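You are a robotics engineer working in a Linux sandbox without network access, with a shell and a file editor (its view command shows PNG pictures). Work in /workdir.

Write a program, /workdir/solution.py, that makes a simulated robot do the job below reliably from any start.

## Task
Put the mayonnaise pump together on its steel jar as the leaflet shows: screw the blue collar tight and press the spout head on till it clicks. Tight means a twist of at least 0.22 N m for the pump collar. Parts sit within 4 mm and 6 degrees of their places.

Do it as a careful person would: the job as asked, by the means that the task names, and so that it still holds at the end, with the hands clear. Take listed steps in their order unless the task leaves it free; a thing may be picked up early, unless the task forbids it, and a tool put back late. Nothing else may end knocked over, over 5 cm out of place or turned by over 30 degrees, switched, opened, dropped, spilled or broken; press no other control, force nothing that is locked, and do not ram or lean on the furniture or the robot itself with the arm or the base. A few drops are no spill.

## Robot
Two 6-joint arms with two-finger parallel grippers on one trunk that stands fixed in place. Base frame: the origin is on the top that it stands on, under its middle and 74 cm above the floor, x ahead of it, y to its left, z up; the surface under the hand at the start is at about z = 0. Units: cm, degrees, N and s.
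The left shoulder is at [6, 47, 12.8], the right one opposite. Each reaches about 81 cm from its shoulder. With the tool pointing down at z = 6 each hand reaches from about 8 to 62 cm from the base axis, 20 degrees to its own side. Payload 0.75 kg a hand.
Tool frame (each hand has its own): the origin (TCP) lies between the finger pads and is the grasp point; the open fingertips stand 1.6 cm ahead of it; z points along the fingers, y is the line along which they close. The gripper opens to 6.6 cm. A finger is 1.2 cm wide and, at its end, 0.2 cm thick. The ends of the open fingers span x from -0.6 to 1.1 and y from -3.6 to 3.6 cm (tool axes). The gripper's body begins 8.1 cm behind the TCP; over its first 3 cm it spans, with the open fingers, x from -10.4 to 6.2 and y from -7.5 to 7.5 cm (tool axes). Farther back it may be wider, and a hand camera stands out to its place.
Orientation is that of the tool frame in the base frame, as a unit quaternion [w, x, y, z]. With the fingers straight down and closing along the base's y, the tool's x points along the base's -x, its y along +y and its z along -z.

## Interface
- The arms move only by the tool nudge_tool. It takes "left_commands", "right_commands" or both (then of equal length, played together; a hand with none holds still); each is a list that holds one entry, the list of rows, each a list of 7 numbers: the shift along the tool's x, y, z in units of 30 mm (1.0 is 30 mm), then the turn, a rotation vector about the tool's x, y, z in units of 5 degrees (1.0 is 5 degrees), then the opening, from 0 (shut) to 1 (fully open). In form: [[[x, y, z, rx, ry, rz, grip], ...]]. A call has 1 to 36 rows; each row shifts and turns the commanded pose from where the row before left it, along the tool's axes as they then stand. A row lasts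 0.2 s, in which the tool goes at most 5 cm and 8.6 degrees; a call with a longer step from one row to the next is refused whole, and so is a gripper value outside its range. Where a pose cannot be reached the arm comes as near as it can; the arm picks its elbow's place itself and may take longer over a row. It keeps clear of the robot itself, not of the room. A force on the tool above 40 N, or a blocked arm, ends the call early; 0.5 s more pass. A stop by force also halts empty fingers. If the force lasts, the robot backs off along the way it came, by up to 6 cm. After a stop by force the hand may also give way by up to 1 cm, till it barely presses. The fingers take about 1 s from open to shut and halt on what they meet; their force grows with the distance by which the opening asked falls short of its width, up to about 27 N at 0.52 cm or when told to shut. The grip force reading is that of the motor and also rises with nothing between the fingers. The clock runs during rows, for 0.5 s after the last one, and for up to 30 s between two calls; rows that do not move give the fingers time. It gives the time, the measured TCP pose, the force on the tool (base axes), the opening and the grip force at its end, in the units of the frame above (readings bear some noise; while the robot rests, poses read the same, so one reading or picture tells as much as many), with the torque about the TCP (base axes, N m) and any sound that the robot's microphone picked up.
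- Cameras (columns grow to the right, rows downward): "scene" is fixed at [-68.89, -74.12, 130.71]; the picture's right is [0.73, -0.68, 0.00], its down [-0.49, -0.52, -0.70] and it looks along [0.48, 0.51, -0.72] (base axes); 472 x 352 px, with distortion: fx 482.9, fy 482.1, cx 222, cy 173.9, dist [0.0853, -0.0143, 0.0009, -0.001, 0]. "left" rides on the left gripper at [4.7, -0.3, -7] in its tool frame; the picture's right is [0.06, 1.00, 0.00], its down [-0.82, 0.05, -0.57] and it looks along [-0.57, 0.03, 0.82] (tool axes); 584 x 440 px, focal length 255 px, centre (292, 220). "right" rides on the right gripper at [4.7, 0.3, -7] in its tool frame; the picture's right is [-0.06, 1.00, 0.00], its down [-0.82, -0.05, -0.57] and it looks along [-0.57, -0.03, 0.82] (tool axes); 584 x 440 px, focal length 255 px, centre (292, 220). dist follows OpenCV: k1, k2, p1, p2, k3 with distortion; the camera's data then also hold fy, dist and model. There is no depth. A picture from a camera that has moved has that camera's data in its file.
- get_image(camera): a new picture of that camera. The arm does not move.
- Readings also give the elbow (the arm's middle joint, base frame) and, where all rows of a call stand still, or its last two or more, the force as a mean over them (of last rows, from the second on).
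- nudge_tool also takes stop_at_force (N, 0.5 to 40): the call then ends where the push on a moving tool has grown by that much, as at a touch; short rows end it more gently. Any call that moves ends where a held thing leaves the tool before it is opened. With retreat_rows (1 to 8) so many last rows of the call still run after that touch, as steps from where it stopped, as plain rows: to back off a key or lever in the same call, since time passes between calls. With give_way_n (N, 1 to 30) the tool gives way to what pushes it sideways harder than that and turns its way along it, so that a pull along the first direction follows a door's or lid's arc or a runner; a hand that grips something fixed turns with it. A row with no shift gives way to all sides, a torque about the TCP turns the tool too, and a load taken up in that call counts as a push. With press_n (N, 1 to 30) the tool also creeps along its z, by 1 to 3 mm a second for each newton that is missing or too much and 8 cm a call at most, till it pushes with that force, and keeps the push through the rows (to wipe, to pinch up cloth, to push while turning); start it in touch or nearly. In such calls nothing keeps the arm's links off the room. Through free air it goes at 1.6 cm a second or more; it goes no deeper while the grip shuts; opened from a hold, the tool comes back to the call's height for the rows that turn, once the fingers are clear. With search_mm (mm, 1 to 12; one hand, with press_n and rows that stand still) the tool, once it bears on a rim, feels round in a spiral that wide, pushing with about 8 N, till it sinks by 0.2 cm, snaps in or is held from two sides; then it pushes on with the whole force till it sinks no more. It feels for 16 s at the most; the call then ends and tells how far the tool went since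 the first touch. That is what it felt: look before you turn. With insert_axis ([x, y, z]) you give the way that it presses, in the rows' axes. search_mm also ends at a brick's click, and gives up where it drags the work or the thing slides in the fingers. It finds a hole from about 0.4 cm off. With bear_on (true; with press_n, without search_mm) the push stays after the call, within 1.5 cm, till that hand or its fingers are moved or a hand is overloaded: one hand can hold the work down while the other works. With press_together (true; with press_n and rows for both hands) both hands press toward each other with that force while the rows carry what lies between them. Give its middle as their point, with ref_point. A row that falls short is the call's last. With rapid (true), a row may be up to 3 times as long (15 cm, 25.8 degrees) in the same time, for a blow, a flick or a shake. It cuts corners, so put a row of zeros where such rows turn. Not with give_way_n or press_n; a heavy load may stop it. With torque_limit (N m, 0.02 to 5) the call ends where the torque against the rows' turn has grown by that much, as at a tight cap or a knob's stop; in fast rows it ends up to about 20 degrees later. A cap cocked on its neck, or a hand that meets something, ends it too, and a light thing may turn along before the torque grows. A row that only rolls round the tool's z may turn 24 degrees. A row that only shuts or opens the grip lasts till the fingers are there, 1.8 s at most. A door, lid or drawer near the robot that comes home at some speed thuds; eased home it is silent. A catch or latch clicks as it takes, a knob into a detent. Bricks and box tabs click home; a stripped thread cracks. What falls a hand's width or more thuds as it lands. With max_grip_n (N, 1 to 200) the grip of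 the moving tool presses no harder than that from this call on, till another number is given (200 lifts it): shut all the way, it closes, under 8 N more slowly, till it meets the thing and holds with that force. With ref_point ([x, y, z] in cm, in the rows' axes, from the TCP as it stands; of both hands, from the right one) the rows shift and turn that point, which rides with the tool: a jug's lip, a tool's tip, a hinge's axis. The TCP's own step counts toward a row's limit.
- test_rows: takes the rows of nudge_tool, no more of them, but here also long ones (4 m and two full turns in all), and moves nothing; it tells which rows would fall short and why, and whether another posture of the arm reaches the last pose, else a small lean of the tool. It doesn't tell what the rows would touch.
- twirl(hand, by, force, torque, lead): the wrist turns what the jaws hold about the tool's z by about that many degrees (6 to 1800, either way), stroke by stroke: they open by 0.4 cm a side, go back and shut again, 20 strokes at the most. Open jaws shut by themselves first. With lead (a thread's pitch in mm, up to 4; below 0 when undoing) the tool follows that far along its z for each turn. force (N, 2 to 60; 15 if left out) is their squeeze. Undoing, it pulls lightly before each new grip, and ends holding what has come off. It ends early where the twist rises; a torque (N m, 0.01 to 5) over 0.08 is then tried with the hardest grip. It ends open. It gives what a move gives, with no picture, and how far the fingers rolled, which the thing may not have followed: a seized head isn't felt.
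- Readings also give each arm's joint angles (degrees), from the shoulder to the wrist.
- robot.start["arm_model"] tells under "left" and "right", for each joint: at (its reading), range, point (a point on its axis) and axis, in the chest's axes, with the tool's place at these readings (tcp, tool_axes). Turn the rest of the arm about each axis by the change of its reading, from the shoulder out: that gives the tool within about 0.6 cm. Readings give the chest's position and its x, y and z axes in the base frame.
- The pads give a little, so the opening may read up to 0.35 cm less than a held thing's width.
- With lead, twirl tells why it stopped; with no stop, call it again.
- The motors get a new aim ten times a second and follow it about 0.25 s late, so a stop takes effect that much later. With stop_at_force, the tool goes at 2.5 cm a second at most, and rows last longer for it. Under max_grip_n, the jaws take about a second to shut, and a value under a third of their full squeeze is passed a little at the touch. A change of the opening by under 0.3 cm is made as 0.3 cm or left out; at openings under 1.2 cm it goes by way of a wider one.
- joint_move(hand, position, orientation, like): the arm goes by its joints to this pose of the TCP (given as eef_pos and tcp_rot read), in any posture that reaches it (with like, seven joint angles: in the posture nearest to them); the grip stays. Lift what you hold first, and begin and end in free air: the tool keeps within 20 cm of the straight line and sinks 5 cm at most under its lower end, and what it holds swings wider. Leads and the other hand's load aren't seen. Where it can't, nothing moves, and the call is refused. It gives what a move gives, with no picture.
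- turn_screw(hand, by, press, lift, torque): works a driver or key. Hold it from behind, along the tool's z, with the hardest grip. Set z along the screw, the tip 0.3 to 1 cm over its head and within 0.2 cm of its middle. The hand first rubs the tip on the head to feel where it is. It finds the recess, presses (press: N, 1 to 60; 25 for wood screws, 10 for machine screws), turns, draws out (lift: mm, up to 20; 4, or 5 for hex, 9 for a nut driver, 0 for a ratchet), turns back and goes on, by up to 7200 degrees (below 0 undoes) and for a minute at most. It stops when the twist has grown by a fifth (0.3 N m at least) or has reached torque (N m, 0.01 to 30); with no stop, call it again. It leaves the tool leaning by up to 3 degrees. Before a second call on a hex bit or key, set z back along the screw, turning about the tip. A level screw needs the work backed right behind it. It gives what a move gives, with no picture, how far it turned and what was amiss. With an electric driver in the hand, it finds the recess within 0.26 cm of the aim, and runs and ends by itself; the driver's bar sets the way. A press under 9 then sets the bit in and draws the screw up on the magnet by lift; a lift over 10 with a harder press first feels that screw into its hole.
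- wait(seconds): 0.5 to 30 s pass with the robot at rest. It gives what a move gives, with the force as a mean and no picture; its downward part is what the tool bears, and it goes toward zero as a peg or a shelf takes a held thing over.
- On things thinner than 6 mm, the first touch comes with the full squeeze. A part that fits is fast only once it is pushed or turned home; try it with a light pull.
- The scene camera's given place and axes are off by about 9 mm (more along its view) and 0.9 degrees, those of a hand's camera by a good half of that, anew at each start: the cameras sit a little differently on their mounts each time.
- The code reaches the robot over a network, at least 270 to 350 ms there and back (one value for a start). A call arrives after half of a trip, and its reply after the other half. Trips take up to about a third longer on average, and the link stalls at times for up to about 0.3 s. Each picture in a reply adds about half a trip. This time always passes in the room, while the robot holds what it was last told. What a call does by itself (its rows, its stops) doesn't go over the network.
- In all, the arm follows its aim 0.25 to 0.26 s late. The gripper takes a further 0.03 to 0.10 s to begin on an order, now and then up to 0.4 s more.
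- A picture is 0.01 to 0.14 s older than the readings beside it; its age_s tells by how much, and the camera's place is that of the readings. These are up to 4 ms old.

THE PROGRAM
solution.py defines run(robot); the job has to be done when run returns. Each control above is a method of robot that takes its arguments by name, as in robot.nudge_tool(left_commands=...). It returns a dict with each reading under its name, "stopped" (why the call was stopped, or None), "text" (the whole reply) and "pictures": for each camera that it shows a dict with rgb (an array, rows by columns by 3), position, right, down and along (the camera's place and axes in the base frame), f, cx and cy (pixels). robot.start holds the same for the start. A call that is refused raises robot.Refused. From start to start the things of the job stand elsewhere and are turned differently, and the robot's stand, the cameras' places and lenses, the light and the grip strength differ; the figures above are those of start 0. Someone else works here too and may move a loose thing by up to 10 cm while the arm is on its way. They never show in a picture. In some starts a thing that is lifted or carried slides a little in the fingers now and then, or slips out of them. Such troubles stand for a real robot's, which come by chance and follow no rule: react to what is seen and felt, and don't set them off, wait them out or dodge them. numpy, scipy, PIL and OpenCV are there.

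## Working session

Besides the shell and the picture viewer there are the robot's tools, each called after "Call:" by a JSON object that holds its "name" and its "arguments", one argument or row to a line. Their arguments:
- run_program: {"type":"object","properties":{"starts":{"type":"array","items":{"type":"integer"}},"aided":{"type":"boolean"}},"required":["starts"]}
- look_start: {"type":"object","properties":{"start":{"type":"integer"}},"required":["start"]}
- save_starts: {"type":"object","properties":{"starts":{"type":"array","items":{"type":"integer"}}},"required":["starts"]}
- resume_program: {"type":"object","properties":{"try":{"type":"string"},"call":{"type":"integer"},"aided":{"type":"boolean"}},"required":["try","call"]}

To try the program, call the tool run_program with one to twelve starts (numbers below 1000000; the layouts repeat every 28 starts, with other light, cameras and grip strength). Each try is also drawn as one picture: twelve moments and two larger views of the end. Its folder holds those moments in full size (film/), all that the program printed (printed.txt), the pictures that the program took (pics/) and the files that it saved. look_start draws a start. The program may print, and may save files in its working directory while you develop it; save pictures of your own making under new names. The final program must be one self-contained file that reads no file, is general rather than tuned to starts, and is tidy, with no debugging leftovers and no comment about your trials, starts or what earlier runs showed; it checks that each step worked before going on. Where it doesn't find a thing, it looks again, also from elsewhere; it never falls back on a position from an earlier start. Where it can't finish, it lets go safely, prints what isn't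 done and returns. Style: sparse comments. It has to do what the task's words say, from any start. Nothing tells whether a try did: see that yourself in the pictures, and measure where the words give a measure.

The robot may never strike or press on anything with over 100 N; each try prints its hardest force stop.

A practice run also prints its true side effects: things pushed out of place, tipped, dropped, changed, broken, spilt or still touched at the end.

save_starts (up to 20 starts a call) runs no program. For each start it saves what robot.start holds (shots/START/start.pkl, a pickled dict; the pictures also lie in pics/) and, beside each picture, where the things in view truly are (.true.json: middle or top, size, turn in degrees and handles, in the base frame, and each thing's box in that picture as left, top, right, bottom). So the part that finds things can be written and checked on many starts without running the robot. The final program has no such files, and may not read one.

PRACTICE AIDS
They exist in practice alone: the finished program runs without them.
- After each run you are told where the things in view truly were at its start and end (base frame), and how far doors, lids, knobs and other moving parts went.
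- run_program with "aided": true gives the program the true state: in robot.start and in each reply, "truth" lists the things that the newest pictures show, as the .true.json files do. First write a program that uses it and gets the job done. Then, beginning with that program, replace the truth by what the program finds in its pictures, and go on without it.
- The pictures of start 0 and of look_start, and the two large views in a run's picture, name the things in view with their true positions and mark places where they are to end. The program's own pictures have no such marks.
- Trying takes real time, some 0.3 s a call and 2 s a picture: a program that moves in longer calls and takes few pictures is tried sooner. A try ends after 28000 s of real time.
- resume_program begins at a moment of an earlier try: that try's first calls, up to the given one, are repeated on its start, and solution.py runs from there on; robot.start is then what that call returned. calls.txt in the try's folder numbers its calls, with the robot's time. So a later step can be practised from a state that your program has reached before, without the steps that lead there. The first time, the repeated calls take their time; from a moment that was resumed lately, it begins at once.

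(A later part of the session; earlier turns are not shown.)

```bash
cd /workdir && cat src/p1_geom.py src/p3_belief.py src/p4_shapes.py
```

```text
"""Assembles the mayonnaise pump: lid, barrel, ball, spring, plunger, collar, spout head.

Lengths are in cm, joint angles in degrees. A pose is a 4 x 4 matrix.
"""
from collections import namedtuple
from itertools import product

import cv2
import numpy as np

EX, EY, EZ = np.eye(3)


class Trouble(Exception):
    """The job cannot be finished."""


class Setback(Exception):
    """An attempt at a step failed and can be made again."""


# ---------------------------------------------------------------- geometry

def norm(v):
    return np.linalg.norm(v, axis=-1)


def unit(v):
    return v / (norm(v)[..., None] + 1e-12)


def wrap(angle, period=360.0):
    return (angle + period / 2) % period - period / 2


def exp_rot(v):
    return cv2.Rodrigues(np.asarray(v, float))[0]


def log_rot(rot):
    v = np.array([rot[2, 1] - rot[1, 2], rot[0, 2] - rot[2, 0], rot[1, 0] - rot[0, 1]]) / 2
    cos = (np.trace(rot) - 1) / 2
    if cos < -0.99:
        return cv2.Rodrigues(np.ascontiguousarray(rot))[0].ravel()
    return unit(v) * np.arctan2(norm(v), cos)


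def rot_z(deg):
    c, s = np.cos(np.radians(deg)), np.sin(np.radians(deg))
    return np.array([[c, -s, 0], [s, c, 0], [0, 0, 1]])


def rot_y(deg):
    c, s = np.cos(np.radians(deg)), np.sin(np.radians(deg))
    return np.array([[c, 0, s], [0, 1, 0], [-s, 0, c]])


def quat_rot(q):
    q = unit(np.array(q, float))
    return exp_rot(unit(q[1:]) * 2 * np.arctan2(norm(q[1:]), q[0]))


def pose(at=(0, 0, 0), rot=np.eye(3)):
    m = np.eye(4)
    m[:3, :3], m[:3, 3] = rot, at
    return m


def inverse(m):
    return pose(-m[:3, :3].T @ m[:3, 3], m[:3, :3].T)


def apply(m, points):
    return np.asarray(points, float) @ m[:3, :3].T + m[:3, 3]


def shifted(m, by):
    return pose(m[:3, 3] + by, m[:3, :3])


def heading(v):
    return np.degrees(np.arctan2(v[1], v[0]))


def yaw_of(m):
    return heading(m[:3, 0])


def lean_of(m):
    return np.degrees(np.arccos(np.clip(m[2, 2], -1, 1)))


def swing(a, b):
    """The shortest rotation that takes direction a to direction b."""
    axis = np.cross(a, b)
    return exp_rot(unit(axis) * np.arctan2(norm(axis), a @ b))


def bearing(tool):
    """The azimuth toward which a tool's camera looks."""
    return wrap(heading(tool[:3, 1]) - 90)


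def facing(azimuth, tilt):
    """Tool axes: the camera looks toward azimuth, the fingers lean that way by tilt."""
    return rot_z(azimuth) @ rot_y(180 - tilt)


class Chain:
    """One arm's kinematics: base turn, shoulder, elbow, forearm roll, wrist, tool roll."""

    BEND = 11.31
    LOW = np.array([-170, -100, 16, -170, 14, -171.0])
    HIGH = np.array([170, 67, 170, 170, 123, 171.0])

    def __init__(self, model, chest):
        points = np.array(model["point"], float)
        self.shoulder = points[1] + chest
        self.upper = norm(points[3] - points[1])
        self.fore = norm(points[5] - points[3])
        self.hand = norm(model["tcp"] - points[5])

    def links(self, q):
        """The tool's pose, and each joint's axis and a point on it."""
        base = rot_z(q[0])
        elbow = self.shoulder + self.upper * (base @ rot_y(q[1] + self.BEND))[:, 2]
        fore = base @ rot_y(q[1] + q[2])
        wrist = elbow + self.fore * fore[:, 2]
        rolled = fore @ rot_z(q[3])
        rot = rolled @ rot_y(q[4]) @ rot_z(q[5])
        axes = np.array([EZ, base[:, 1], base[:, 1], fore[:, 2], rolled[:, 1], rot[:, 2]])
        points = np.array([self.shoulder, self.shoulder, elbow, wrist, wrist, wrist])
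        return pose(wrist + self.hand * rot[:, 2], rot), axes, points

    def forward(self, q):
        return self.links(q)[0]

    def solve(self, tool):
        """Joint angles for a tool pose; out of reach the elbow comes out straight."""
        w = tool[:3, 3] - self.hand * tool[:3, 2] - self.shoulder
        d = min(norm(w), self.upper + self.fore - 1e-3)
        up = np.degrees(np.arccos(w[2] / norm(w)))
        near, far = (np.degrees(np.arccos(np.clip((a * a + d * d - b * b) / (2 * a * d), -1, 1)))
                     for a, b in ((self.upper, self.fore), (self.fore, self.upper)))
        shoulder = up - near - self.BEND
        m = (rot_z(heading(w)) @ rot_y(up + far)).T @ tool[:3, :3]
        wrist = np.degrees([np.arctan2(m[1, 2], m[0, 2]), np.arccos(np.clip(m[2, 2], -1, 1)),
                            np.arctan2(m[2, 1], -m[2, 0])])
        return np.array([heading(w), shoulder, up + far - shoulder, *wrist])

    def margin(self, q):
        return min((q - self.LOW).min(), (self.HIGH - q).min())


# ---------------------------------------------------------------- belief

def spread(lean, turn, level, height):
    """Standard deviations of a pose, from degrees and cm."""
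    return np.array([*np.radians([lean, lean, turn]), level, level, height])


def adjoint(m):
    rot = m[:3, :3]
    return np.block([[rot, np.zeros((3, 3))], [np.cross(m[:3, 3], rot.T).T, rot]])


class Belief:
    """One Gaussian over the small errors of all frames, arms and things alike."""

    def __init__(self):
        self.cov, self.frames = np.zeros((0, 0)), []

    def claim(self, frame, sigma):
        old, new = len(self.cov), len(sigma)
        self.cov = np.pad(self.cov, (0, new))
        self.cov[old:, old:] = np.diag(sigma ** 2)
        self.frames.append(frame)
        return slice(old, old + new)

    def save(self):
        return [frame.value for frame in self.frames], self.cov.copy()

    def restore(self, saved, error=None):
        self.cov = saved[1].copy()
        error = np.zeros(len(self.cov)) if error is None else error
        for frame, value in zip(self.frames, saved[0]):
            frame.correct(value, error[frame.part])


class Frame:
    """A pose that rides on its parent; its error is a twist in its own axes."""

    def __init__(self, belief, parent=None, local=np.eye(4), sigma=np.zeros(6)):
        self.belief, self.parent, self.value = belief, parent, local
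        self.part = belief.claim(self, sigma)

    @property
    def pose(self):
        return self.parent.pose @ self.value if self.parent else self.value

    @property
    def at(self):
        return self.pose[:3, 3]

    def correct(self, value, error):
        self.value = value @ pose(error[3:], exp_rot(error[:3])) if error.any() else value

    def jacobian(self):
        jac = self.parent.jacobian() if self.parent else np.zeros((6, len(self.belief.cov)))
        jac[:, self.part] += adjoint(self.pose)
        return jac

    def against(self, other):
        """How this frame moves relative to another, for each error."""
        return adjoint(inverse(self.pose)) @ (self.jacobian() - (other.jacobian() if other else 0))

    def doubt(self, other):
        jac = self.against(other)
        return jac @ self.belief.cov @ jac.T

    def rides_on(self, other):
        return self.parent is other or isinstance(self.parent, Frame) and self.parent.rides_on(other)

    def attach(self, parent):
        change = np.eye(len(self.belief.cov))
        change[self.part] = self.against(parent)
        self.belief.cov = change @ self.belief.cov @ change.T
        self.value = inverse(parent.pose) @ self.pose if parent else self.pose
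        self.parent = parent

    def reset(self, parent, local, sigma):
        self.parent, self.value = parent, local
        self.belief.cov[self.part], self.belief.cov[:, self.part] = 0, 0
        self.loosen(sigma)

    def turn(self, deg):
        """Renames the frame's axes by a turn about its z."""
        change = np.eye(len(self.belief.cov))
        change[self.part, self.part] = adjoint(pose(rot=rot_z(-deg)))
        self.belief.cov = change @ self.belief.cov @ change.T
        self.value = self.value @ pose(rot=rot_z(deg))

    def loosen(self, sigma, about=None):
        move = np.eye(6) if about is None else adjoint(inverse(self.pose) @ about)
        self.belief.cov[self.part, self.part] += move @ np.diag(sigma ** 2) @ move.T


class Tool:
    """Where the tool truly is: the motors' angles plus offset, sag and play of each joint."""

    OFFSET = np.array([0.8, 0.8, 1.0, 3.0, 3.0, 3.0])
    SAG = np.array([0.0, 0.6, 0.6, 0.8, 1.2, 0.0])
    PLAY = np.array([0.06, 0.07, 0.08, 0.2, 0.2, 0.2])

    def __init__(self, belief, chain, q):
        self.belief, self.chain, self.q = belief, chain, q
        self.part = belief.claim(self, np.r_[self.OFFSET, self.SAG, self.PLAY])
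        self.correct(np.zeros(18), 0)

    def gains(self, q):
        tool, axes, points = self.chain.links(q)
        load = np.cross(apply(tool, [0, 0, -10]) - points, -EZ)
        return np.c_[np.eye(6), np.diag((axes * load).sum(1) / 40), np.eye(6)]

    def correct(self, value, error):
        if value is not getattr(self, "value", None) or np.any(error):
            self.value = value + error
            self.refresh()

    def refresh(self):
        gains = self.gains(self.q)
        self.pose, axes, points = self.chain.links(self.q + gains @ self.value)
        self.screws = np.radians(np.c_[axes, np.cross(points, axes)].T) @ gains
        self.at = self.pose[:3, 3]

    def jacobian(self):
        jac = np.zeros((6, len(self.belief.cov)))
        jac[:, self.part] = self.screws
        return jac

    def moved(self, q):
        keep = np.exp(-(abs(q - self.q) + 0.3 * abs(q - self.q).max()) / 8)
        play = np.arange(self.part.stop - 6, self.part.stop)
        cov = self.belief.cov
        cov[play] *= keep[:, None]
        cov[:, play] *= keep
        cov[play, play] += (1 - keep ** 2) * self.PLAY ** 2
        self.q, self.value = q, self.value * np.r_[np.ones(12), keep]
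        self.refresh()

    def motor_angles(self, tool):
        true = self.chain.solve(tool)
        return true - self.gains(true) @ self.value


# ---------------------------------------------------------------- shapes

class Solid:
    """An upright prism with rounded corners; with a wall it is a tube."""

    def __init__(self, radius, low, high, half=None, wall=np.inf, at=(0, 0)):
        self.radius, self.low, self.high, self.wall = radius, low, high, wall
        self.core = np.zeros(2) if half is None else np.array(half) - radius
        self.at = np.array(at, float)

    def level_distance(self, points):
        d = abs(points[..., :2] - self.at) - self.core
        return norm(np.maximum(d, 0)) + np.minimum(d.max(-1), 0) - self.radius

    def distance(self, points):
        d = np.stack([self.level_distance(points),
                      np.maximum(self.low - points[..., 2], points[..., 2] - self.high)], -1)
        return norm(np.maximum(d, 0)) + np.minimum(d.max(-1), 0)

    def hides(self, eye, points, grow):
        ray = eye - points
        rise = np.where(abs(ray[:, 2]) < 1e-6, 1e-6, ray[:, 2])
        ends = np.sort((np.array([[self.low - grow], [self.high + grow]]) - points[:, 2]) / rise, 0).clip(0, 1)
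        nearest = ((self.at - points[:, :2]) * ray[:, :2]).sum(1) / ((ray[:, :2] ** 2).sum(1) + 1e-9)
        steps = np.r_[np.linspace(ends[0], ends[1], 5 if self.core.any() else 2), [nearest.clip(*ends)]]
        d = self.level_distance(points + steps[..., None] * ray)
        return (ends[1] > ends[0]) & (d.min(0) < grow) & (d.max(0) > -self.wall - grow)

    def skin(self):
        """A coarse net of points on the prism's sides."""
        a, b = self.core + self.radius
        ring = [(x, y) for x in np.linspace(-a, a, 3 + int(a)) for y in np.linspace(-b, b, 3 + int(b))
                if abs(x) == a or abs(y) == b]
        ring = np.array(ring) + self.at
        ring -= unit(ring - self.at) * self.level_distance(ring)[:, None]
        return np.array([(x, y, z) for x, y in ring for z in np.linspace(self.low, self.high, 2 + int((self.high - self.low) / 2))])

    def loop(self, z, inset=0.0):
        """Points round the prism at a height, each with its outward direction and its tangent."""
        r, gap = self.radius - inset, 0.5 if self.core.any() else 0.1 + 0.06 * self.radius
        n = max(3, round(np.pi / 2 * r / gap))
        rows = []
        for k, corner in enumerate(self.core * [[1, 1], [-1, 1], [-1, -1], [1, -1]]):
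            turn, reach = rot_z(90 * k), self.core[1 - k % 2]
            side = int(2 * reach / gap)
            for along in (np.arange(side) + 0.5) * 2 * reach / max(side, 1):
                rows.append([*(corner - along * turn[:2, 1]), 0, *turn[:, 0]])
            rows += [[*corner, 0, *rot_z(90 * (k + (i + 0.5) / n))[:, 0]] for i in range(n)]
        rows = np.array(rows)
        out = rows[:, 3:]
        return np.c_[rows[:, :3] + r * out + [*self.at, z], out, np.cross(EZ, out)]


# An edge gives, for an eye in the thing's own frame, rows of point, outward direction and tangent.

def rim(solid, z, inset=0.0):
    """A ring on a top face; it shows where the eye is well above it."""
    rows = solid.loop(z, inset)
    return lambda eye: rows[unit(eye - rows[:, :3])[:, 2] > 0.3]


def seam(solid, z, up):
    """A line round the side wall, crossed upward (up = 1) or downward (up = -1)."""
    rows = solid.loop(z)
    crossed = np.c_[rows[:, :3], 0.3 * rows[:, 3:6] + up * EZ, rows[:, 6:]]
    return lambda eye: crossed[(unit(eye - rows[:, :3]) * rows[:, 3:6]).sum(1) > 0.35]


def contour(solid, z, up, inset=0.0):
    """The part of a top (up = 1) or bottom (up = -1) rim that stands against the background."""
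    rows = solid.loop(z, inset)

    def edge(eye):
        ray = unit(eye - rows[:, :3])
        front, face = (ray * rows[:, 3:6]).sum(1), up * ray[:, 2]
        return (rows + np.r_[0, 0, 0, 0, 0, up, 0, 0, 0])[(front < -0.03) & (face > 0) | (front > 0) & (face < 0)
                                                          if up > 0 else front * face < 0]
    return edge


def crease(solid, z, side, inset=0.0):
    """The part of a top rim whose outer (side = 1) or inner (side = -1) wall faces the eye."""
    rows = solid.loop(z, inset)
    return lambda eye: rows[side * (unit(eye - rows[:, :3]) * rows[:, 3:6]).sum(1) > 0.04]


def flanks(start, end, radius, gap=0.3):
    start, end = np.array(start, float), np.array(end, float)
    axis = unit(end - start)
    line = np.linspace(start, end, max(2, round(norm(end - start) / gap)))

    def edge(eye):
        to_eye = eye - start - axis * ((eye - start) @ axis)
        if norm(to_eye) < 1.3 * radius:
            return np.zeros((0, 9))
        cos = radius / norm(to_eye)
        outs = [cos * unit(to_eye) + s * np.sqrt(1 - cos ** 2) * np.cross(axis, unit(to_eye)) for s in (1, -1)]
        return np.concatenate([np.c_[line + radius * out, np.tile(np.r_[out, axis], (len(line), 1))] for out in outs])
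    return edge


def globe(centre, radius):
    def edge(eye):
        cos = radius / norm(eye - centre)
        turn = swing(EZ, unit(eye - centre))
        ring = Solid(radius, 0, 0).loop(0)
        out = (np.sqrt(1 - cos ** 2) * ring[:, 3:6] + cos * EZ) @ turn.T
        return np.c_[centre + radius * out, out, ring[:, 6:] @ turn.T]
    return edge


def line(start, end, out, count):
    rows = np.c_[np.linspace(start, end, count), np.tile(np.r_[out, unit(np.subtract(end, start))], (count, 1))]
    return lambda eye: rows


# The colour change that an edge shows when it is crossed outward; ANY is a change of any kind.
ANY, TO_LIGHT, FROM_GREEN, FROM_BLUE = (0, 0, 0), (1 / 3, 1 / 3, 1 / 3), (0.5, -1, 0.5), (0.5, 0.5, -1)


class Thing(Frame):
    """A frame at the middle of a thing's foot, with the thing's solids and edges.

    symmetry: the turn after which it looks alike (0: round); crisp: the share of its edge points that agree
    with a picture when its pose is right.
    """

    def __init__(self, belief, name, solids, edges, symmetry=0, crisp=0.88):
        super().__init__(belief)
        self.name, self.solids, self.edges, self.symmetry, self.crisp = name, solids, edges, symmetry, crisp
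        self.known = False
        self.height = max(solid.high for solid in solids)

    def reset(self, parent, local, sigma):
        super().reset(parent, local, sigma)
        self.known = True

    def point(self, z):
        return apply(self.pose, [0, 0, z])

    def distance(self, points):
        own = apply(inverse(self.pose), points)
        return np.min([solid.distance(own) for solid in self.solids], 0)

    def skin(self):
        return np.concatenate([solid.skin() for solid in self.solids])


def catalogue(belief):
    """The things of the job, by name."""
    board = Solid(0.83, 0, 0.8, half=(10.5, 10))
    stand, sleeve = Solid(0.83, 0, 0.8, half=(6, 6.5)), Solid(2.05, 0.8, 5.3, wall=0.33, at=(3, 3))
    jar = Solid(1.35, 0, 10.3, half=(5.5, 5.5), wall=0.15)
    plug, plate = Solid(1.1, 0, 0.8, half=(5.2, 5.2)), Solid(1.37, 0.8, 1.16, half=(5.82, 5.82))
    neck = Solid(2.0, 1.16, 3.4, wall=0.42)
    tip, body, flange = Solid(0.55, 0, 2.7), Solid(1.5, 2.7, 10.4, wall=0.22), Solid(1.9, 10.4, 11.4, wall=0.6)
    coil = Solid(1.06, 0, 5.0, wall=0.1)
    piston, stem = Solid(1.15, 0, 1.3), Solid(0.6, 1.3, 6.0)
    collar = Solid(2.52, 0, 2.25, wall=1.85)
    cap, spout = Solid(1.5, 0, 1.85), Solid(0.33, 1.27, 1.93, half=(0.33, 4), at=(0, -4))
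    shapes = {
        "board": ([board], [(contour(board, 0.8, 1), FROM_GREEN), (contour(board, 0, -1), FROM_GREEN)], 180),
        "stand": ([stand, sleeve], [(contour(stand, 0.8, 1), FROM_GREEN), (contour(stand, 0, -1), FROM_GREEN)], 180),
        "jar": ([jar], [(rim(jar, 10.3, 0.17), TO_LIGHT)], 90),
        "lid": ([plug, plate, neck], [(contour(plate, 1.16, 1), ANY), (rim(neck, 3.4, 0.35), ANY)], 90),
        "barrel": ([tip, body, flange],
                   [(crease(flange, 11.25, -1, 0.66), TO_LIGHT), (rim(flange, 11.4), ANY),
                    (flanks((0, 0, 3), (0, 0, 10.2), 1.5), ANY), (flanks((0, 0, 0.1), (0, 0, 1.5), 0.55), ANY)], 0),
        "ball": ([Solid(0.6, 0.2, 1.4)], [(globe(np.array([0, 0, 0.8]), 0.8), ANY)], 0),
        "spring": ([coil], [(flanks((0, 0, 0.1), (0, 0, 4.9), 1.08), ANY), (contour(coil, 4.93, 1), ANY),
                            (contour(coil, 0.1, -1), ANY), (crease(coil, 4.9, -1, 0.14), ANY)], 0, 0.45),
        "plunger": ([piston, stem],
                    [(flanks((0, 0, 1.6), (0, 0, 5.7), 0.6), ANY), (rim(stem, 6.0, 0.27), TO_LIGHT),
                     (contour(piston, 1.3, 1), ANY), (contour(piston, 0.15, -1), ANY),
                     (seam(piston, 0.55, -1), TO_LIGHT), (seam(piston, 0.8, 1), TO_LIGHT)], 0),
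        "collar": ([collar], [(contour(collar, 2.15, 1, 0.03), FROM_BLUE), (contour(collar, 0.07, -1), FROM_BLUE),
                              (flanks((0, 0, 0.2), (0, 0, 2), 2.53), FROM_BLUE)], 0),
        "head": ([cap, spout],
                 [(contour(cap, 1.83, 1), ANY), (contour(cap, 0.02, -1), ANY), (rim(cap, 2.05, 0.26), ANY),
                  (flanks((0, 0, 0.2), (0, 0, 1.6), 1.51), ANY), (flanks((0, -1.9, 1.6), (0, -7, 1.6), 0.47, 0.2), ANY)], 360),
    }
    return {name: Thing(belief, name, *shape) for name, shape in shapes.items()}


def trunk(belief):
    """The robot's own fixed parts: the pedestals, and the post that leans back from the middle one."""
    pedestals = [Solid(5.5, 0, 9)] + [Solid(8, 0, 18, at=(6, y)) for y in (47, -47)]
    parts = Thing(belief, "pedestals", pedestals, []), Thing(belief, "post", [Solid(3.2, 0, 45)], [])
    for part, place in zip(parts, (pose(), pose([0, 0, 7], rot_y(-25.5)))):
        part.reset(None, place, np.zeros(6))
    return list(parts)


class Hand(Thing):
    """The gripper, in the tool frame, with its camera."""

    FINGER_LINES = [((1.01, -0.07, 1.3), (1.45, 1.04, -1.0), (1, 0.5, 0.3), 16),
                    ((0.8, 0, 1.53), (0.15, -0.03, 1.46), (0, 0, 1), 8),
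                    ((-0.1, -0.03, 1.3), (-2.04, 0.51, -4.0), (-1, -0.3, 0), 20),
                    ((0.65, 0.46, -2.4), (0.87, 0.59, -3.6), (-1, 0, 0), 6)]
    FINGER_SHADOW = [(1.0, -0.05, 1.55), (1.45, 1.04, -1.0), (1.8, 1.9, -2.8), (3.05, 1.3, -4.9), (3.05, 6, -4.9),
                     (-3, 9, -7), (-2.9, 0.74, -6.4), (0, -0.05, 1.55)]

    def __init__(self, belief, side, tool):
        super().__init__(belief, side + " hand", [Solid(1, 0, 1)], [])
        self.reset(tool, np.eye(4), np.zeros(6))
        s = 1 if side == "left" else -1
        along = unit(np.array([-0.5726, 0.0339 * s, 0.8191]))
        right = unit(np.array([0.0591 * s, 0.9983, 0.0]))
        mount = pose([4.7, -0.3 * s, -7.0], np.c_[right, np.cross(along, right), along])
        self.camera = Frame(belief, tool, mount, spread(0.4, 0.4, 0.35, 0.45))
        self.open_to(6.6)

    def open_to(self, opening):
        self.solids = [Solid(0.5, -13, -8.1, half=(2.8, 7.5)), Solid(0.5, -13, -7.6, half=(8.3, 2.4), at=(-2.1, 0)),
                       Solid(1, -24, -13, half=(3.8, 3.8))]
        self.edges, self.shadows = [], []
        for s in (1, -1):
            mirror, gap = np.array([1, s, 1]), np.array([0, opening / 2, 0])
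            self.edges += [(line((a + gap) * mirror, (b + gap) * mirror, out * mirror, n), TO_LIGHT)
                           for a, b, out, n in self.FINGER_LINES]
            self.shadows.append((self.FINGER_SHADOW + gap) * mirror)
            self.solids += [Solid(0.1, low, high, half=(wide, thick), at=(x, s * (opening / 2 + thick)))
                            for low, high, x, wide, thick in
                            ((0.2, 1.55, 0.35, 0.8, 0.28), (-2.5, 0.2, 0.1, 1.5, 0.8), (-8.1, -2.5, 0.1, 2.7, 1.5))]
```

```bash
cd /workdir && cat src/p5_sight.py; cat dev/hooks.py dev/full.py dev/mk.sh dev/res.py dev/lib.py
```

```text
# ---------------------------------------------------------------- sight

def response(change, tints):
    """How well colour changes (..., 3) match the changes that the edges should show."""
    return np.where(tints.any(-1), (change * tints).sum(-1), norm(change) / np.sqrt(3))


# Edge points: place in the camera's axes, pixel, normal, colour change, pixel shift per twist, edge's number.
Samples = namedtuple("Samples", "seen pixels normal tints moves edge")


class View:
    """One picture of a hand camera, against which the things' edges are fitted."""

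    SCATTER, EDGE_BIAS, SHIFT_BIAS = 0.6, 0.4, 0.2

    def __init__(self, picture, hand, things):
        self.hand, self.camera, self.things = hand, hand.camera, things
        self.belief = hand.belief
        self.focal, self.centre = picture["f"], np.array([picture["cx"], picture["cy"]]) - 0.5
        self.rgb = cv2.GaussianBlur(np.asarray(picture["rgb"], np.float32), (0, 0), 0.7)
        soft = cv2.GaussianBlur(self.rgb, (0, 0), 1.4)
        self.slope = np.stack(np.gradient(soft, axis=(1, 0)), 2)
        self.size = np.array(self.rgb.shape[1::-1])
        self.free = np.ones(self.rgb.shape[:2], np.uint8)

    def mask_fingers(self):
        shadow = np.zeros_like(self.free)
        for outline in self.hand.shadows:
            pixels = self.pixels(apply(inverse(self.camera.value), outline))
            cv2.fillPoly(shadow, [np.round(pixels).astype(np.int32)], 1)
        self.free = 1 - cv2.dilate(shadow, np.ones((7, 7), np.uint8))

    def pixels(self, seen):
        return seen[..., :2] / np.maximum(seen[..., 2:], 0.2) * self.focal + self.centre

    def project(self, points):
        return self.pixels(apply(inverse(self.camera.pose), points))

    def cells(self, pixels):
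        """Whole pixel coordinates, and which of them show the room."""
        cell = np.round(pixels).astype(int)
        u, v = cell[..., 0].clip(3, self.size[0] - 4), cell[..., 1].clip(3, self.size[1] - 4)
        return u, v, (u == cell[..., 0]) & (v == cell[..., 1]) & (self.free[v, u] > 0)

    def colours(self, pixels):
        pixels = pixels.astype(np.float32)
        return cv2.remap(self.rgb, pixels[..., 0], pixels[..., 1], cv2.INTER_LINEAR, borderMode=cv2.BORDER_REPLICATE)

    def rings(self, thing, z, radii):
        """The brightness round circles about a thing's axis, one row a circle."""
        circle = np.array([rot_z(turn)[:, 0] for turn in range(0, 360, 6)])
        points = radii[:, None, None] * circle + z * EZ
        return self.colours(self.project(apply(thing.pose, points))).mean(-1)

    def shows(self, points, owner=None):
        """Which points of the room are in the picture and not covered."""
        seen = apply(inverse(self.camera.pose), points)
        clear = self.cells(self.pixels(seen))[2] & (seen[:, 2] > 1)
        for thing in self.things():
            if thing is not self.hand and clear.any():
                to_own = inverse(thing.pose)
                own, eye = apply(to_own, points[clear]), apply(to_own, self.camera.at)
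                grow = -0.05 if thing is owner else 0.04
                clear[clear] = ~np.any([solid.hides(eye, own, grow) for solid in thing.solids], 0)
        return clear

    def samples(self, thing, placed=None, which=slice(None)):
        """The thing's edge points that show; for a trial pose, all of them."""
        relative = inverse(self.camera.pose) @ (thing.pose if placed is None else placed)
        eye = inverse(relative)[:3, 3]
        parts = [(edge(eye), (*tint, k)) for k, (edge, tint) in enumerate(thing.edges[which])]
        rows = np.concatenate([np.c_[part, np.tile(tags, (len(part), 1))] for part, tags in parts])
        if placed is None:
            lifted = rows[:, :3] + 0.08 * unit(eye - rows[:, :3]) + 0.04 * rows[:, 3:6]
            rows = rows[self.shows(apply(thing.pose, lifted), thing)]
        seen = apply(relative, rows[:, :3])
        depth = np.maximum(seen[:, 2], 0.2)[:, None, None]
        shift = self.focal / depth * (relative[:2, :3] - seen[:, :2, None] / depth * relative[2, :3])
        normal = unit(np.einsum("nij,nj->ni", shift, rows[:, 6:9]))[:, ::-1] * [1, -1]
        normal *= np.sign(np.einsum("ni,nij,nj->n", normal, shift, rows[:, 3:6]) + 1e-9)[:, None]
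        moves = np.concatenate([np.cross(rows[:, None, :3], shift), shift], 2)
        return Samples(seen, self.pixels(seen), normal, rows[:, 9:12], moves, rows[:, 12])

    def rate(self, pixels, normal, tints):
        """For each of many placings of the edge points, the share that lies on fitting edges."""
        u, v, free = self.cells(pixels)
        slope = self.slope[v, u]
        across = slope[..., 0, :] * normal[:, :1] + slope[..., 1, :] * normal[:, 1:]
        along = slope[..., 1, :] * normal[:, :1] - slope[..., 0, :] * normal[:, 1:]
        across, along = response(across, tints), abs(response(along, tints))
        return (free * (across - along) / (abs(across) + along + 3)).mean(-1)

    def nearest_edges(self, pixels, normal, tints, reach):
        """For each point, the way along its normal to the best edge, and whether there is one."""
        steps = np.arange(-reach - 1, reach + 1.1, 0.5)
        comb = pixels[:, None] + steps[:, None] * normal[:, None]
        aside = (normal[:, ::-1] * [1, -1])[:, None]
        left, middle, right = (self.colours(comb + k * aside) for k in (-1, 0, 1))
        profile = (left + middle + right) / 3
        strength = response(profile[:, 2:] - profile[:, :-2], tints[:, None])
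        askew = abs(response((right - left)[:, 2:-2] / 2, tints[:, None]))
        before, peak, after = strength[:, :-2], strength[:, 1:-1], strength[:, 2:]
        good = (peak >= before) & (peak > after) & (peak > 2.5) & (askew < 0.6 * peak)
        steps = steps[2:-2]
        k = np.argmax(good * np.sqrt(abs(peak)) * np.exp(-(steps / reach) ** 2), 1)
        before, peak, after, good = (a[np.arange(len(k)), k] for a in (before, peak, after, good))
        return steps[k] + 0.25 * (before - after) / np.minimum(before - 2 * peak + after, -1e-6), good

    def coarse(self, samples, doubt):
        """The twist within the doubt that best lays the edge points on the picture's edges."""
        _, pixels, normal, tints, moves, _ = (a[::2] for a in samples)
        if len(pixels) < 6:
            return np.zeros(6)
        sizes, axes = np.linalg.eigh(doubt)
        root = axes * np.sqrt(sizes.clip(0))
        effect = np.einsum("ni,nij->nj", normal, moves) @ root
        sizes, axes = np.linalg.eigh(effect.T @ effect / len(effect))
        counts = np.minimum(2.5 * np.sqrt(sizes[-3:].clip(0)), (3, 22, 22)).astype(int)
        grid = np.stack(np.meshgrid(*(np.arange(-n, n + 1) * 3 / (n + 0.5) for n in counts)), -1).reshape(-1, 3)
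        grid = grid[norm(grid) < 3.3]
        twists = grid @ (root @ axes[:, -3:]).T
        rates = np.concatenate([self.rate(pixels + np.einsum("nij,mj->mni", moves, some), normal, tints)
                                for some in np.array_split(twists, 1 + len(twists) // 1000)])
        return twists[np.argmax(rates - 0.008 * norm(grid) ** 2)]

    def fit(self, thing, reaches=(4, 3, 2, 2), sweep=True, which=slice(None)):
        """Corrects the belief by the thing's edges. Returns the share and the number of them that agree."""
        saved = self.belief.save()
        cov, jac = saved[1], thing.against(self.camera)
        doubt = jac @ cov @ jac.T
        error = np.zeros(len(cov))
        if sweep:
            twist = self.coarse(self.samples(thing, which=which), doubt)
            error = cov @ jac.T @ np.linalg.solve(doubt + 1e-9 * np.eye(6), twist)
        flaw = np.diag(spread(0.1, 0.1, 0.012, 0.02) ** 2)
        for reach in reaches:
            self.belief.restore(saved, error)
            _, pixels, normal, tints, moves, edge = self.samples(thing, which=which)
            if len(pixels) < 10:
                self.belief.restore(saved)
                return 0.0, 0
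            way, good = self.nearest_edges(pixels, normal, tints, reach)
            effect, jac = np.einsum("ni,nij->nj", normal, moves), thing.against(self.camera)
            doubt, start, left = jac @ cov @ jac.T, jac @ error, way
            biases = np.c_[self.EDGE_BIAS * (edge[:, None] == np.unique(edge)), self.SHIFT_BIAS * normal]
            for scale in (reach / 2, reach / 3, reach / 4):
                weight = good / (1 + (left / scale) ** 2) / self.SCATTER ** 2
                blame = np.linalg.solve(np.eye(biases.shape[1]) + (biases.T * weight) @ biases, biases.T * weight)
                weighted = effect.T * weight - (effect.T * weight) @ biases @ blame
                info = weighted @ effect
                gain = np.linalg.inv(np.eye(6) + info @ (doubt + flaw))
                pull = gain @ weighted @ (way + effect @ start)
                left = way - effect @ ((doubt + flaw) @ pull - start)
                left -= (biases @ blame @ left).clip(-0.6, 0.6)
            error = cov @ jac.T @ pull
        self.belief.restore(saved, error)
        cov = cov - cov @ jac.T @ gain @ info @ jac @ cov
        self.belief.cov = (cov + cov.T) / 2
        agree = good & (abs(left) < 0.9)
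        surprise = pull @ doubt @ pull
        return agree.mean() * min(1, 40 / (surprise + 1e-9)), int(agree.sum())

    def candidates(self, thing, around, radius, turns, count=4):
        """The likeliest upright poses of a thing within a radius of a pose."""
        step = max(0.15, 2.6 * norm(around[:3, 3] + thing.height * EZ - self.camera.at) / self.focal)
        patch = np.stack(np.meshgrid(*[np.arange(-3, 3, step) + step / 2] * 2, [0]), -1).reshape(-1, 3)
        patches = np.arange(-(radius // 6 + 1), radius // 6 + 2) * 6
        found = []
        for middle in (np.array([x, y, 0]) for x in patches for y in patches if np.hypot(x, y) < radius + 4):
            for turn in turns:
                placed = pose(around[:3, 3] + middle, rot_z(turn) @ around[:3, :3])
                seen, _, normal, tints, *_ = self.samples(thing, placed)
                some = slice(None, None, 1 + len(seen) // 60)
                pixels = self.pixels(seen[some] + (patch @ self.camera.pose[:3, :3])[:, None])
                rates = self.rate(pixels, normal[some], tints[some]) - (norm(patch + middle) > radius)
                found.append((rates.max(), shifted(placed, patch[rates.argmax()])))
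        best = []
        for _, placed in sorted(found, key=lambda entry: -entry[0]):
            if len(best) < count and all(norm((placed - other)[:3, 3]) > 0.8 or
                                         abs(wrap(yaw_of(placed) - yaw_of(other))) > 8 for other in best):
                best.append(placed)
        return best


# ======== dev hooks
import pickle,time,traceback,os
np.set_printoptions(precision=2,suppress=True,linewidth=200)
class DEV:
    looks=[];calls=[];n=0;cell=None;lines=[];marks=[]
def say(*a,loud=True):
    s=' '.join(('%.2f'%x if isinstance(x,(float,np.floating)) else str(x)) for x in a)
    s='[%d] '%DEV.n+s;DEV.lines.append(s)
    if loud: print(s)
def state_of(cell):
    fr=cell.belief.frames
    return dict(values=[f.value for f in fr],cov=cell.belief.cov.astype(np.float64),parents=[fr.index(f.parent) if getattr(f,'parent',None) else None for f in fr],
        known=[getattr(f,'known',None) for f in fr],q=[a.motors.q for a in cell.arms],opening=[a.motors.opening for a in cell.arms],held=[a.held.name if a.held else None for a in cell.arms],
        aim=[a.motors.aim for a in cell.arms],bias=[a.motors.bias for a in cell.arms],grip=[a.motors.grip for a in cell.arms],n=DEV.n,extra={k:v for k,v in cell.__dict__.items() if isinstance(v,(int,float,bool,str,set,np.ndarray)) or v is None}|dict(done=list(getattr(cell,'done',[]))))
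def set_state(cell,s):
    fr=cell.belief.frames
    for a,q,o,h,aim,b,g in zip(cell.arms,s['q'],s['opening'],s['held'],s['aim'],s['bias'],s['grip']):
        a.motors.q=a.tool.q=q;a.motors.opening=o;a.hand.open_to(o);a.held=cell.things.get(h);a.motors.aim=aim;a.motors.bias=b;a.motors.grip=g
    for f,v,p,k in zip(fr,s['values'],s['parents'],s['known']):
        f.value=v
        if isinstance(f,Tool): f.refresh()
        else: f.parent=None if p is None else fr[p]
        if k is not None: f.known=k
    n=len(s['cov']);cell.belief.cov[:n,:n]=s['cov'];cell.__dict__.update(s['extra']);cell.done=list(getattr(cell,'done',[]))
class Spy:
    def __init__(s,r): s.r=r;s.start=r.start;s.Refused=r.Refused
    def __getattr__(s,k):
        f=getattr(s.r,k)
        def g(**kw):
            r=f(**kw);DEV.n+=1
            if k=='get_image':
                p=r['pictures'][kw['camera']]
                DEV.looks.append(dict(n=DEV.n,side=kw['camera'],png=cv2.imencode('.png',np.asarray(p['rgb']),[cv2.IMWRITE_PNG_COMPRESSION,1])[1] if DEV.keep else None,pic={a:b for a,b in p.items() if a!='rgb'},before=state_of(DEV.cell),truth=r.get('truth'),fits=[]))
            else:
                DEV.calls.append((DEV.n,k,{a:b for a,b in kw.items() if 'commands' not in a},{a:b for a,b in r.items() if a!='pictures'},[a.motors.aim for a in DEV.cell.arms]))
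                if r.get('stopped'): say('STOPPED',r['stopped'],loud=False)
                if r.get('heard'): say('SOUND',r['heard'],loud=False)
            return r
        return g
DEV.keep=False
_fit=View.fit
def fit(self,thing,*a,**k):
    r=_fit(self,thing,*a,**k)
    if DEV.looks: DEV.looks[-1]['fits'].append((thing.name,round(float(r[0]),2),r[1]))
    return r
View.fit=fit
_get=Spy.__getattr__
def _after():
    if DEV.looks and 'after' not in DEV.looks[-1]:
        l=DEV.looks[-1];l['after']=state_of(DEV.cell);say('look',l['side'],' '.join('%s %.2f/%d'%f for f in l['fits']),loud=False)
def _g(s,k):
    _after();return _get(s,k)
Spy.__getattr__=_g
def mark(name):
    _after();DEV.marks.append((name,state_of(DEV.cell)));say('==',name,'t=%.0f'%DEV.cell.reply['clock'],loud=False)
def dev_run(robot,body,cls=None,resume=None):
    DEV.looks=[];DEV.calls=[];DEV.n=0;DEV.lines=[];DEV.marks=[]
    if resume:
        robot.start={**resume['start'],**robot.start}
    cell=DEV.cell=(cls or Cell)(Spy(robot))
    if resume: set_state(cell,resume['state']);cell.note(robot.start);DEV.n=resume['state']['n']
    try: body(cell)
    except Trouble as e: say('TROUBLE',e)
    except Exception: say(traceback.format_exc()[-500:])
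    mark('end')
    pickle.dump(dict(start={k:v for k,v in robot.start.items() if k!='pictures'},looks=DEV.looks,calls=DEV.calls,marks=DEV.marks),open('log.pkl','wb'))
    open('log.txt','w').write('\n'.join(DEV.lines)+'\n')
def where(t): return '%s %s yaw %.1f lean %.1f'%(t.name,t.at,yaw_of(t.pose),lean_of(t.pose))
def _wrap(cls,name,before=None,after=None):
    f=getattr(cls,name)
    def g(s,*a,**k):
        if before: before(s,*a,**k)
        r=f(s,*a,**k)
        if after: _after();after(s,r,*a,**k)
        return r
    setattr(cls,name,g)
def _rel(c,step):
    rel=inverse(c.things[step.base].pose)@c.things[step.name].pose
    return '%s lean %.1f yaw %.1f'%(rel[:3,3],lean_of(rel),wrap(yaw_of(rel),90))
_wrap(Job,'fit',lambda c,step:mark('%s %d'%(step.name,sum(m[0].startswith(step.name) for m in DEV.marks))))
_wrap(Job,'screw',lambda c,step:mark('screw %d'%sum(m[0].startswith('screw') for m in DEV.marks)))
_wrap(Job,'find',lambda c,t,*a,**k:say('find',t.name,loud=False),lambda c,r,t,*a,**k:say('found',where(t),loud=len(DEV.marks)>0))
_wrap(Job,'choose_grasp',None,lambda c,r,step:say('grasp',r[0].side,'az %.0f tilt %.0f'%(bearing(c.things[step.name].pose@r[1]),180-lean_of(r[1])),where(c.things[step.name]),loud=False))
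_wrap(Job,'line_up',None,lambda c,r,arm,step,*a:say('lined',_rel(c,step),'in hand',apply(arm.held.value,[0,0,step.grip]),arm.held.value[:3,2],loud=False))
for n in ('lower','press'): _wrap(Job,n,None,lambda c,r,arm,step,g:say('lowered',step.name,r,_rel(c,step),'F',arm.motors.force,loud=not r))
_wrap(Job,'turn_collar',None,lambda c,r,arm:say('stroke',r,'q5 %.0f tq %.2f'%(arm.motors.q[5],arm.motors.torque[2]),_rel(c,STEPS[5]),where(c.lid),loud=False))
_wrap(Job,'inspect',None,lambda c,r,arm,step:say('inspected',step.name,_rel(c,step),loud=False))
_wrap(Job,'screw',None,lambda c,r,step:say('screwed',_rel(c,step),loud=False))
_wrap(View,"rings",None,lambda v,r,t,z,radii:say('rings',z,'%.1f %.2f'%(np.median(r),abs(np.diff(r)).mean()),loud=False))
_init=Setback.__init__
def _si(s,why): _init(s,why);_after();say('SETBACK',why,loud=False)
Setback.__init__=_si
def body(c):
    try:
        try: c.assemble()
        except (Trouble,c.robot.Refused) as e: say('TROUBLE',e)
        c.clear_off()
        if c.left_to_do(): say('NOT DONE',c.left_to_do())
    finally:
        _after();c.robot.r.get_image(camera='scene')
def run(robot): dev_run(robot,body,Job)
#!/bin/bash
cd /workdir; cat src/p*.py dev/hooks.py "$@" > solution.py; python3 -c "import ast;ast.parse(open('solution.py').read())"
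from lib import *
import base64,zlib
R=Run(sys.argv[1]);st=dict(R.marks)[sys.argv[2]]
open('/workdir/tmp/resume.py','w').write('import base64,zlib\nRESUME=pickle.loads(zlib.decompress(base64.b64decode(%r)))\n'%base64.b64encode(zlib.compress(pickle.dumps(dict(start=R.start,state=st)))))
print(R.dir,'call',st['n'])
import glob,pickle,sys,time
exec(''.join(open(f).read() for f in sorted(glob.glob('/workdir/src/p*.py'))))
np.set_printoptions(precision=2,suppress=True,linewidth=200)
def overlay(view,things,S=2,rgb=None):
    im=cv2.resize((255*((view.rgb if rgb is None else rgb)/255)**.7).astype(np.uint8),None,fx=S,fy=S,interpolation=cv2.INTER_CUBIC)
    cs,_=cv2.findContours(cv2.resize(view.free,None,fx=S,fy=S),cv2.RETR_LIST,cv2.CHAIN_APPROX_SIMPLE);cv2.drawContours(im,cs,-1,(90,90,0))
    for t in things:
        if not t.known or not t.edges: continue
        fr=view.free
        if t is view.hand: view.free=np.ones_like(fr)
        _,px,n,ti,*_=view.samples(t);view.free=fr
        if not len(px): continue
        w,g=view.nearest_edges(px,n,ti,2)
        for p,ok in zip(px,g&(abs(w)<.9)):
            cv2.circle(im,tuple(int(v) for v in np.round(((p+.5)*S-.5)*8)),6,(0,255,255) if ok else (255,0,0),-1,cv2.LINE_AA,3)
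    return im
def tile(ims,out='/workdir/tmp/m.png',cols=None):
    cols=cols or len(ims);h=max(i.shape[0] for i in ims)
    rows=[np.hstack([np.pad(i,((0,h-i.shape[0]),(0,2),(0,0))) for i in ims[k:k+cols]]) for k in range(0,len(ims),cols)]
    w=max(r.shape[1] for r in rows)
    cv2.imwrite(out,np.vstack([np.pad(r,((0,2),(0,w-r.shape[1]),(0,0))) for r in rows])[...,::-1])
exec(open('/workdir/dev/hooks.py').read())
class FakeRobot:
    Refused=Exception
    def __init__(s,start): s.start=start
class Run:
    def __init__(s,name):
        s.dir=sorted(glob.glob(f'/workdir/runs/{name}' if 'start' in name else f'/workdir/runs/{name}*'))[0];s.__dict__.update(pickle.load(open(s.dir+'/log.pkl','rb')))
        s.cell=globals().get('Job',Cell)(FakeRobot(s.start));s.by={l['n']:l for l in s.looks}
        s.files=sorted(f for f in glob.glob(s.dir+'/pics/*.png') if not f.split('/')[-1].startswith('000_') and 'scene' not in f);s.files.sort(key=lambda f:int(f.split('/')[-1].split('_')[0]))
    def rgb(s,l): return cv2.imread(s.files[len(s.files)-len(s.looks)+[x['n'] for x in s.looks].index(l['n'])])[...,::-1].copy()
    def view(s,n,when='after'):
        l=s.by[n];set_state(s.cell,l[when]);arm=s.cell.arms[l['side']=='right']
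        v=View({**l['pic'],'rgb':s.rgb(l)},arm.hand,s.cell.solid_things);v.mask_fingers();v.raw=s.rgb(l);v.arm=arm;return v
    def show(s,n,S=1.5,when='after',crop=None,dots=True):
        v=s.view(n,when);im=overlay(v,s.cell.solid_things() if dots else [],S,v.raw)
        if crop: im=im[int(crop[1]*S):int(crop[3]*S),int(crop[0]*S):int(crop[2]*S)].copy()
        cv2.putText(im,'%s %d'%(s.dir.split('_')[-1],n),(5,18),0,.6,(255,0,255),2);return im
def zoom(R,n,name,z=None,half=3.2,size=360,dots=True,when='after'):
    v=R.view(n,when);t=R.cell.things[name];p=apply(inverse(v.camera.pose),t.point(t.height/2 if z is None else z));px=v.pixels(p);h=half*v.focal/p[2]
    S=size/(2*h);M=np.array([[S,0,size/2-S*px[0]],[0,S,size/2-S*px[1]]])
    im=cv2.warpAffine((255*(v.raw/255)**.7).astype(np.uint8),M,(size,size),flags=cv2.INTER_CUBIC)
    if dots:
        _,q,nn,ti,*_=v.samples(t)
        if len(q):
            w,g=v.nearest_edges(q,nn,ti,2)
            for a,ok in zip(q@M[:,:2].T+M[:,2],g&(abs(w)<.9)): cv2.circle(im,tuple(int(x) for x in np.round(a*8)),9,(0,255,255) if ok else (255,0,0),-1,cv2.LINE_AA,3)
    cv2.putText(im,'%s %d'%(R.dir.split('/')[-1].replace('_start',':'),n),(5,16),0,.5,(255,0,255),1);return im
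TN=dict(jar='pump jar',lid='pump lid',barrel='pump barrel',ball='valve ball',spring='pump spring',plunger='pump plunger',collar='pump collar',head='spout head',board='draining board',stand='draining stand')
def truths(R):
    "newest known truth of each thing after call n"
    ev=sorted([(c[0],c[3].get('truth')) for c in R.calls]+[(l['n'],l['truth']) for l in R.looks],key=lambda e:e[0]);out={};cur={}
    for n,t in ev:
        cur={**cur,**{x['name']:dict(x,n=n) for x in t or []}};out[n]=cur
    return out
def middle(t): return apply(t.pose,[0,-3.35,1.05] if t.name=='head' else [0,0,dict(ball=.8).get(t.name,t.height/2)])
def err(c,tr,a,b):
    if TN[a] not in tr or TN[b] not in tr: return np.full(3,np.nan)
    return middle(c.things[a])-middle(c.things[b])-(np.array(tr[TN[a]]['centre'])-tr[TN[b]]['centre'])
```

```bash
cd /workdir/dev && cat zerr.py ends.py; sed -n '/== collar 0/,$p' ../runs/027_start91/log.txt | cut -c1-220 | head -50
```

```text
from lib import *
import re
for pre in sys.argv[1:]:
  for d in sorted(glob.glob('/workdir/runs/%s*'%pre)):
    out=[]
    for l in open(d+'/log.txt'):
        m=re.match(r'\[(\d+)\] lowered (lid|collar|plunger|head) (\w+) \[(.*?)\]',l)
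        if m: out.append('%s%s %.2f'%(m[2][0],'' if m[3]=='True' else '!',float(m[4].split()[2])-dict(lid=9.5,collar=3.25,plunger=9.9,head=7.6)[m[2]]))
    print(d[-2:],*out,end=' | ')
from lib import *
for r in sys.argv[1:]:
  for d in sorted(glob.glob(f'/workdir/runs/{r}*')):
    R=Run(d.split('/')[-1]);T=truths(R);t=T[max(T)];L=open(d+'/log.txt').read()
    g=lambda k:t.get(TN[k],dict(centre=[np.nan]*3,yaw=np.nan))
    j=np.array(g('jar')['centre'])
    import re
    tq=re.findall(r'stroke True q5 \S+ tq (\S+)',L);rg=re.findall(r'rings \S+ (\S+) (\S+)',L);rg=np.array(rg,float)
    print(d.split('/')[-1],' '.join('%s %.1f/%.1f/%s'%(k[:3],norm((g(k)['centre']-j)[:2]),g(k)['centre'][2],g(k).get('tilt')) for k in('lid','barrel','spring','plunger','collar','head')),'yaw %.0f'%wrap(g('head')['yaw']-g('jar')['yaw']),'tq',tq,'ball %.1f spr %.1f'%(rg[0,0]/rg[1,0],rg[-1,1]/rg[2,1]) if len(rg)>3 else '',len(rg)//3)
[201] == collar 0 t=442
[201] grasp left az -100 tilt 0 collar [ 2.94 25.38  0.79] yaw -0.0 lean 0.0
[203] look left left hand 0.87/87 board 1.00/66 collar 0.00/0 collar 0.00/0
[207] SETBACK the collar is not where it was
[207] == collar 1 t=457
[207] find collar
[209] look left left hand 0.93/93 board 1.00/96 collar 1.00/23 collar 0.05/3 collar 0.03/2 collar 0.09/6 collar 1.00/48 collar 0.15/11 collar 0.13/8 collar 0.10/7
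[211] look left left hand 0.89/89 board 1.00/113 collar 0.97/73
[211] found collar [10.53 19.67  0.79] yaw -0.0 lean 0.0
[211] grasp left az -80 tilt 0 collar [10.53 19.67  0.79] yaw -0.0 lean 0.0
[213] look left left hand 0.93/93 board 0.99/66 collar 0.96/71
[218] look left left hand 0.92/92 board 1.00/38 collar 0.99/74
[220] look left board 1.00/32 collar 0.98/54
[222] look left board 1.00/63 collar 1.00/54
[225] look left board 0.00/0 stand 1.00/34 lid 1.00/49 barrel 0.74/17 plunger 0.00/0 plunger 0.00/0 collar 0.56/31 collar 0.96/54
[226] look right right hand 0.78/78 stand 0.00/0 lid 0.87/34 lid 0.87/34 barrel 0.85/51 plunger 0.79/37 plunger 0.78/36 collar 1.00/54
[228] look left board 0.00/0 stand 0.97/29 lid 1.00/47 barrel 0.47/9 plunger 0.00/0 plunger 0.00/0 collar 0.98/54
[229] look right right hand 0.78/78 stand 0.00/0 lid 0.87/34 lid 0.90/35 barrel 0.87/52 plunger 0.85/28 plunger 0.82/28 collar 0.98/53
[234] lined [ 0.06 -0.18  8.99] lean 0.0 yaw 27.4 in hand [0.26 0.   1.13] [-0.01  0.01 -1.  ]
[250] lowered collar False [-0.07  0.01  3.61] lean 0.8 yaw 27.2 F [ 1.1 -2.2 10.6]
[253] look left board 0.00/0 stand 0.60/15 lid 0.00/0 lid 0.27/12 collar 0.88/49 collar 0.82/45
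[254] look right right hand 0.78/78 stand 0.00/0 lid 0.05/2 lid 0.51/20 collar 0.93/53
[257] find lid
[259] look right right hand 0.87/87 stand 0.00/0 lid 0.16/10 lid 0.59/37 lid 0.13/6 lid 0.24/15
[261] look right right hand 0.84/84 stand 1.00/10 lid 0.46/21 lid 0.27/11 lid 0.57/26 lid 0.84/38
[263] look right right hand 0.88/88 stand 0.00/0 lid 0.59/34
[265] look right right hand 0.88/88 stand 0.95/35 lid 0.66/41 lid 0.37/23 lid 0.33/21 lid 0.40/26
[267] TROUBLE the lid was not found
[267] look right right hand 0.91/91 stand 0.00/0 lid 0.54/32 lid 0.56/33 lid 0.24/8 lid 0.18/9
[270] STOPPED stopped in row 4 (left hand): the force on the tool passed its limit at 40 N (the readings are from after the stop); the commanded pose is now the measured one
[278] NOT DONE ['fit the collar', 'fit the head', 'screw the collar tight']
[278] == end t=619
```

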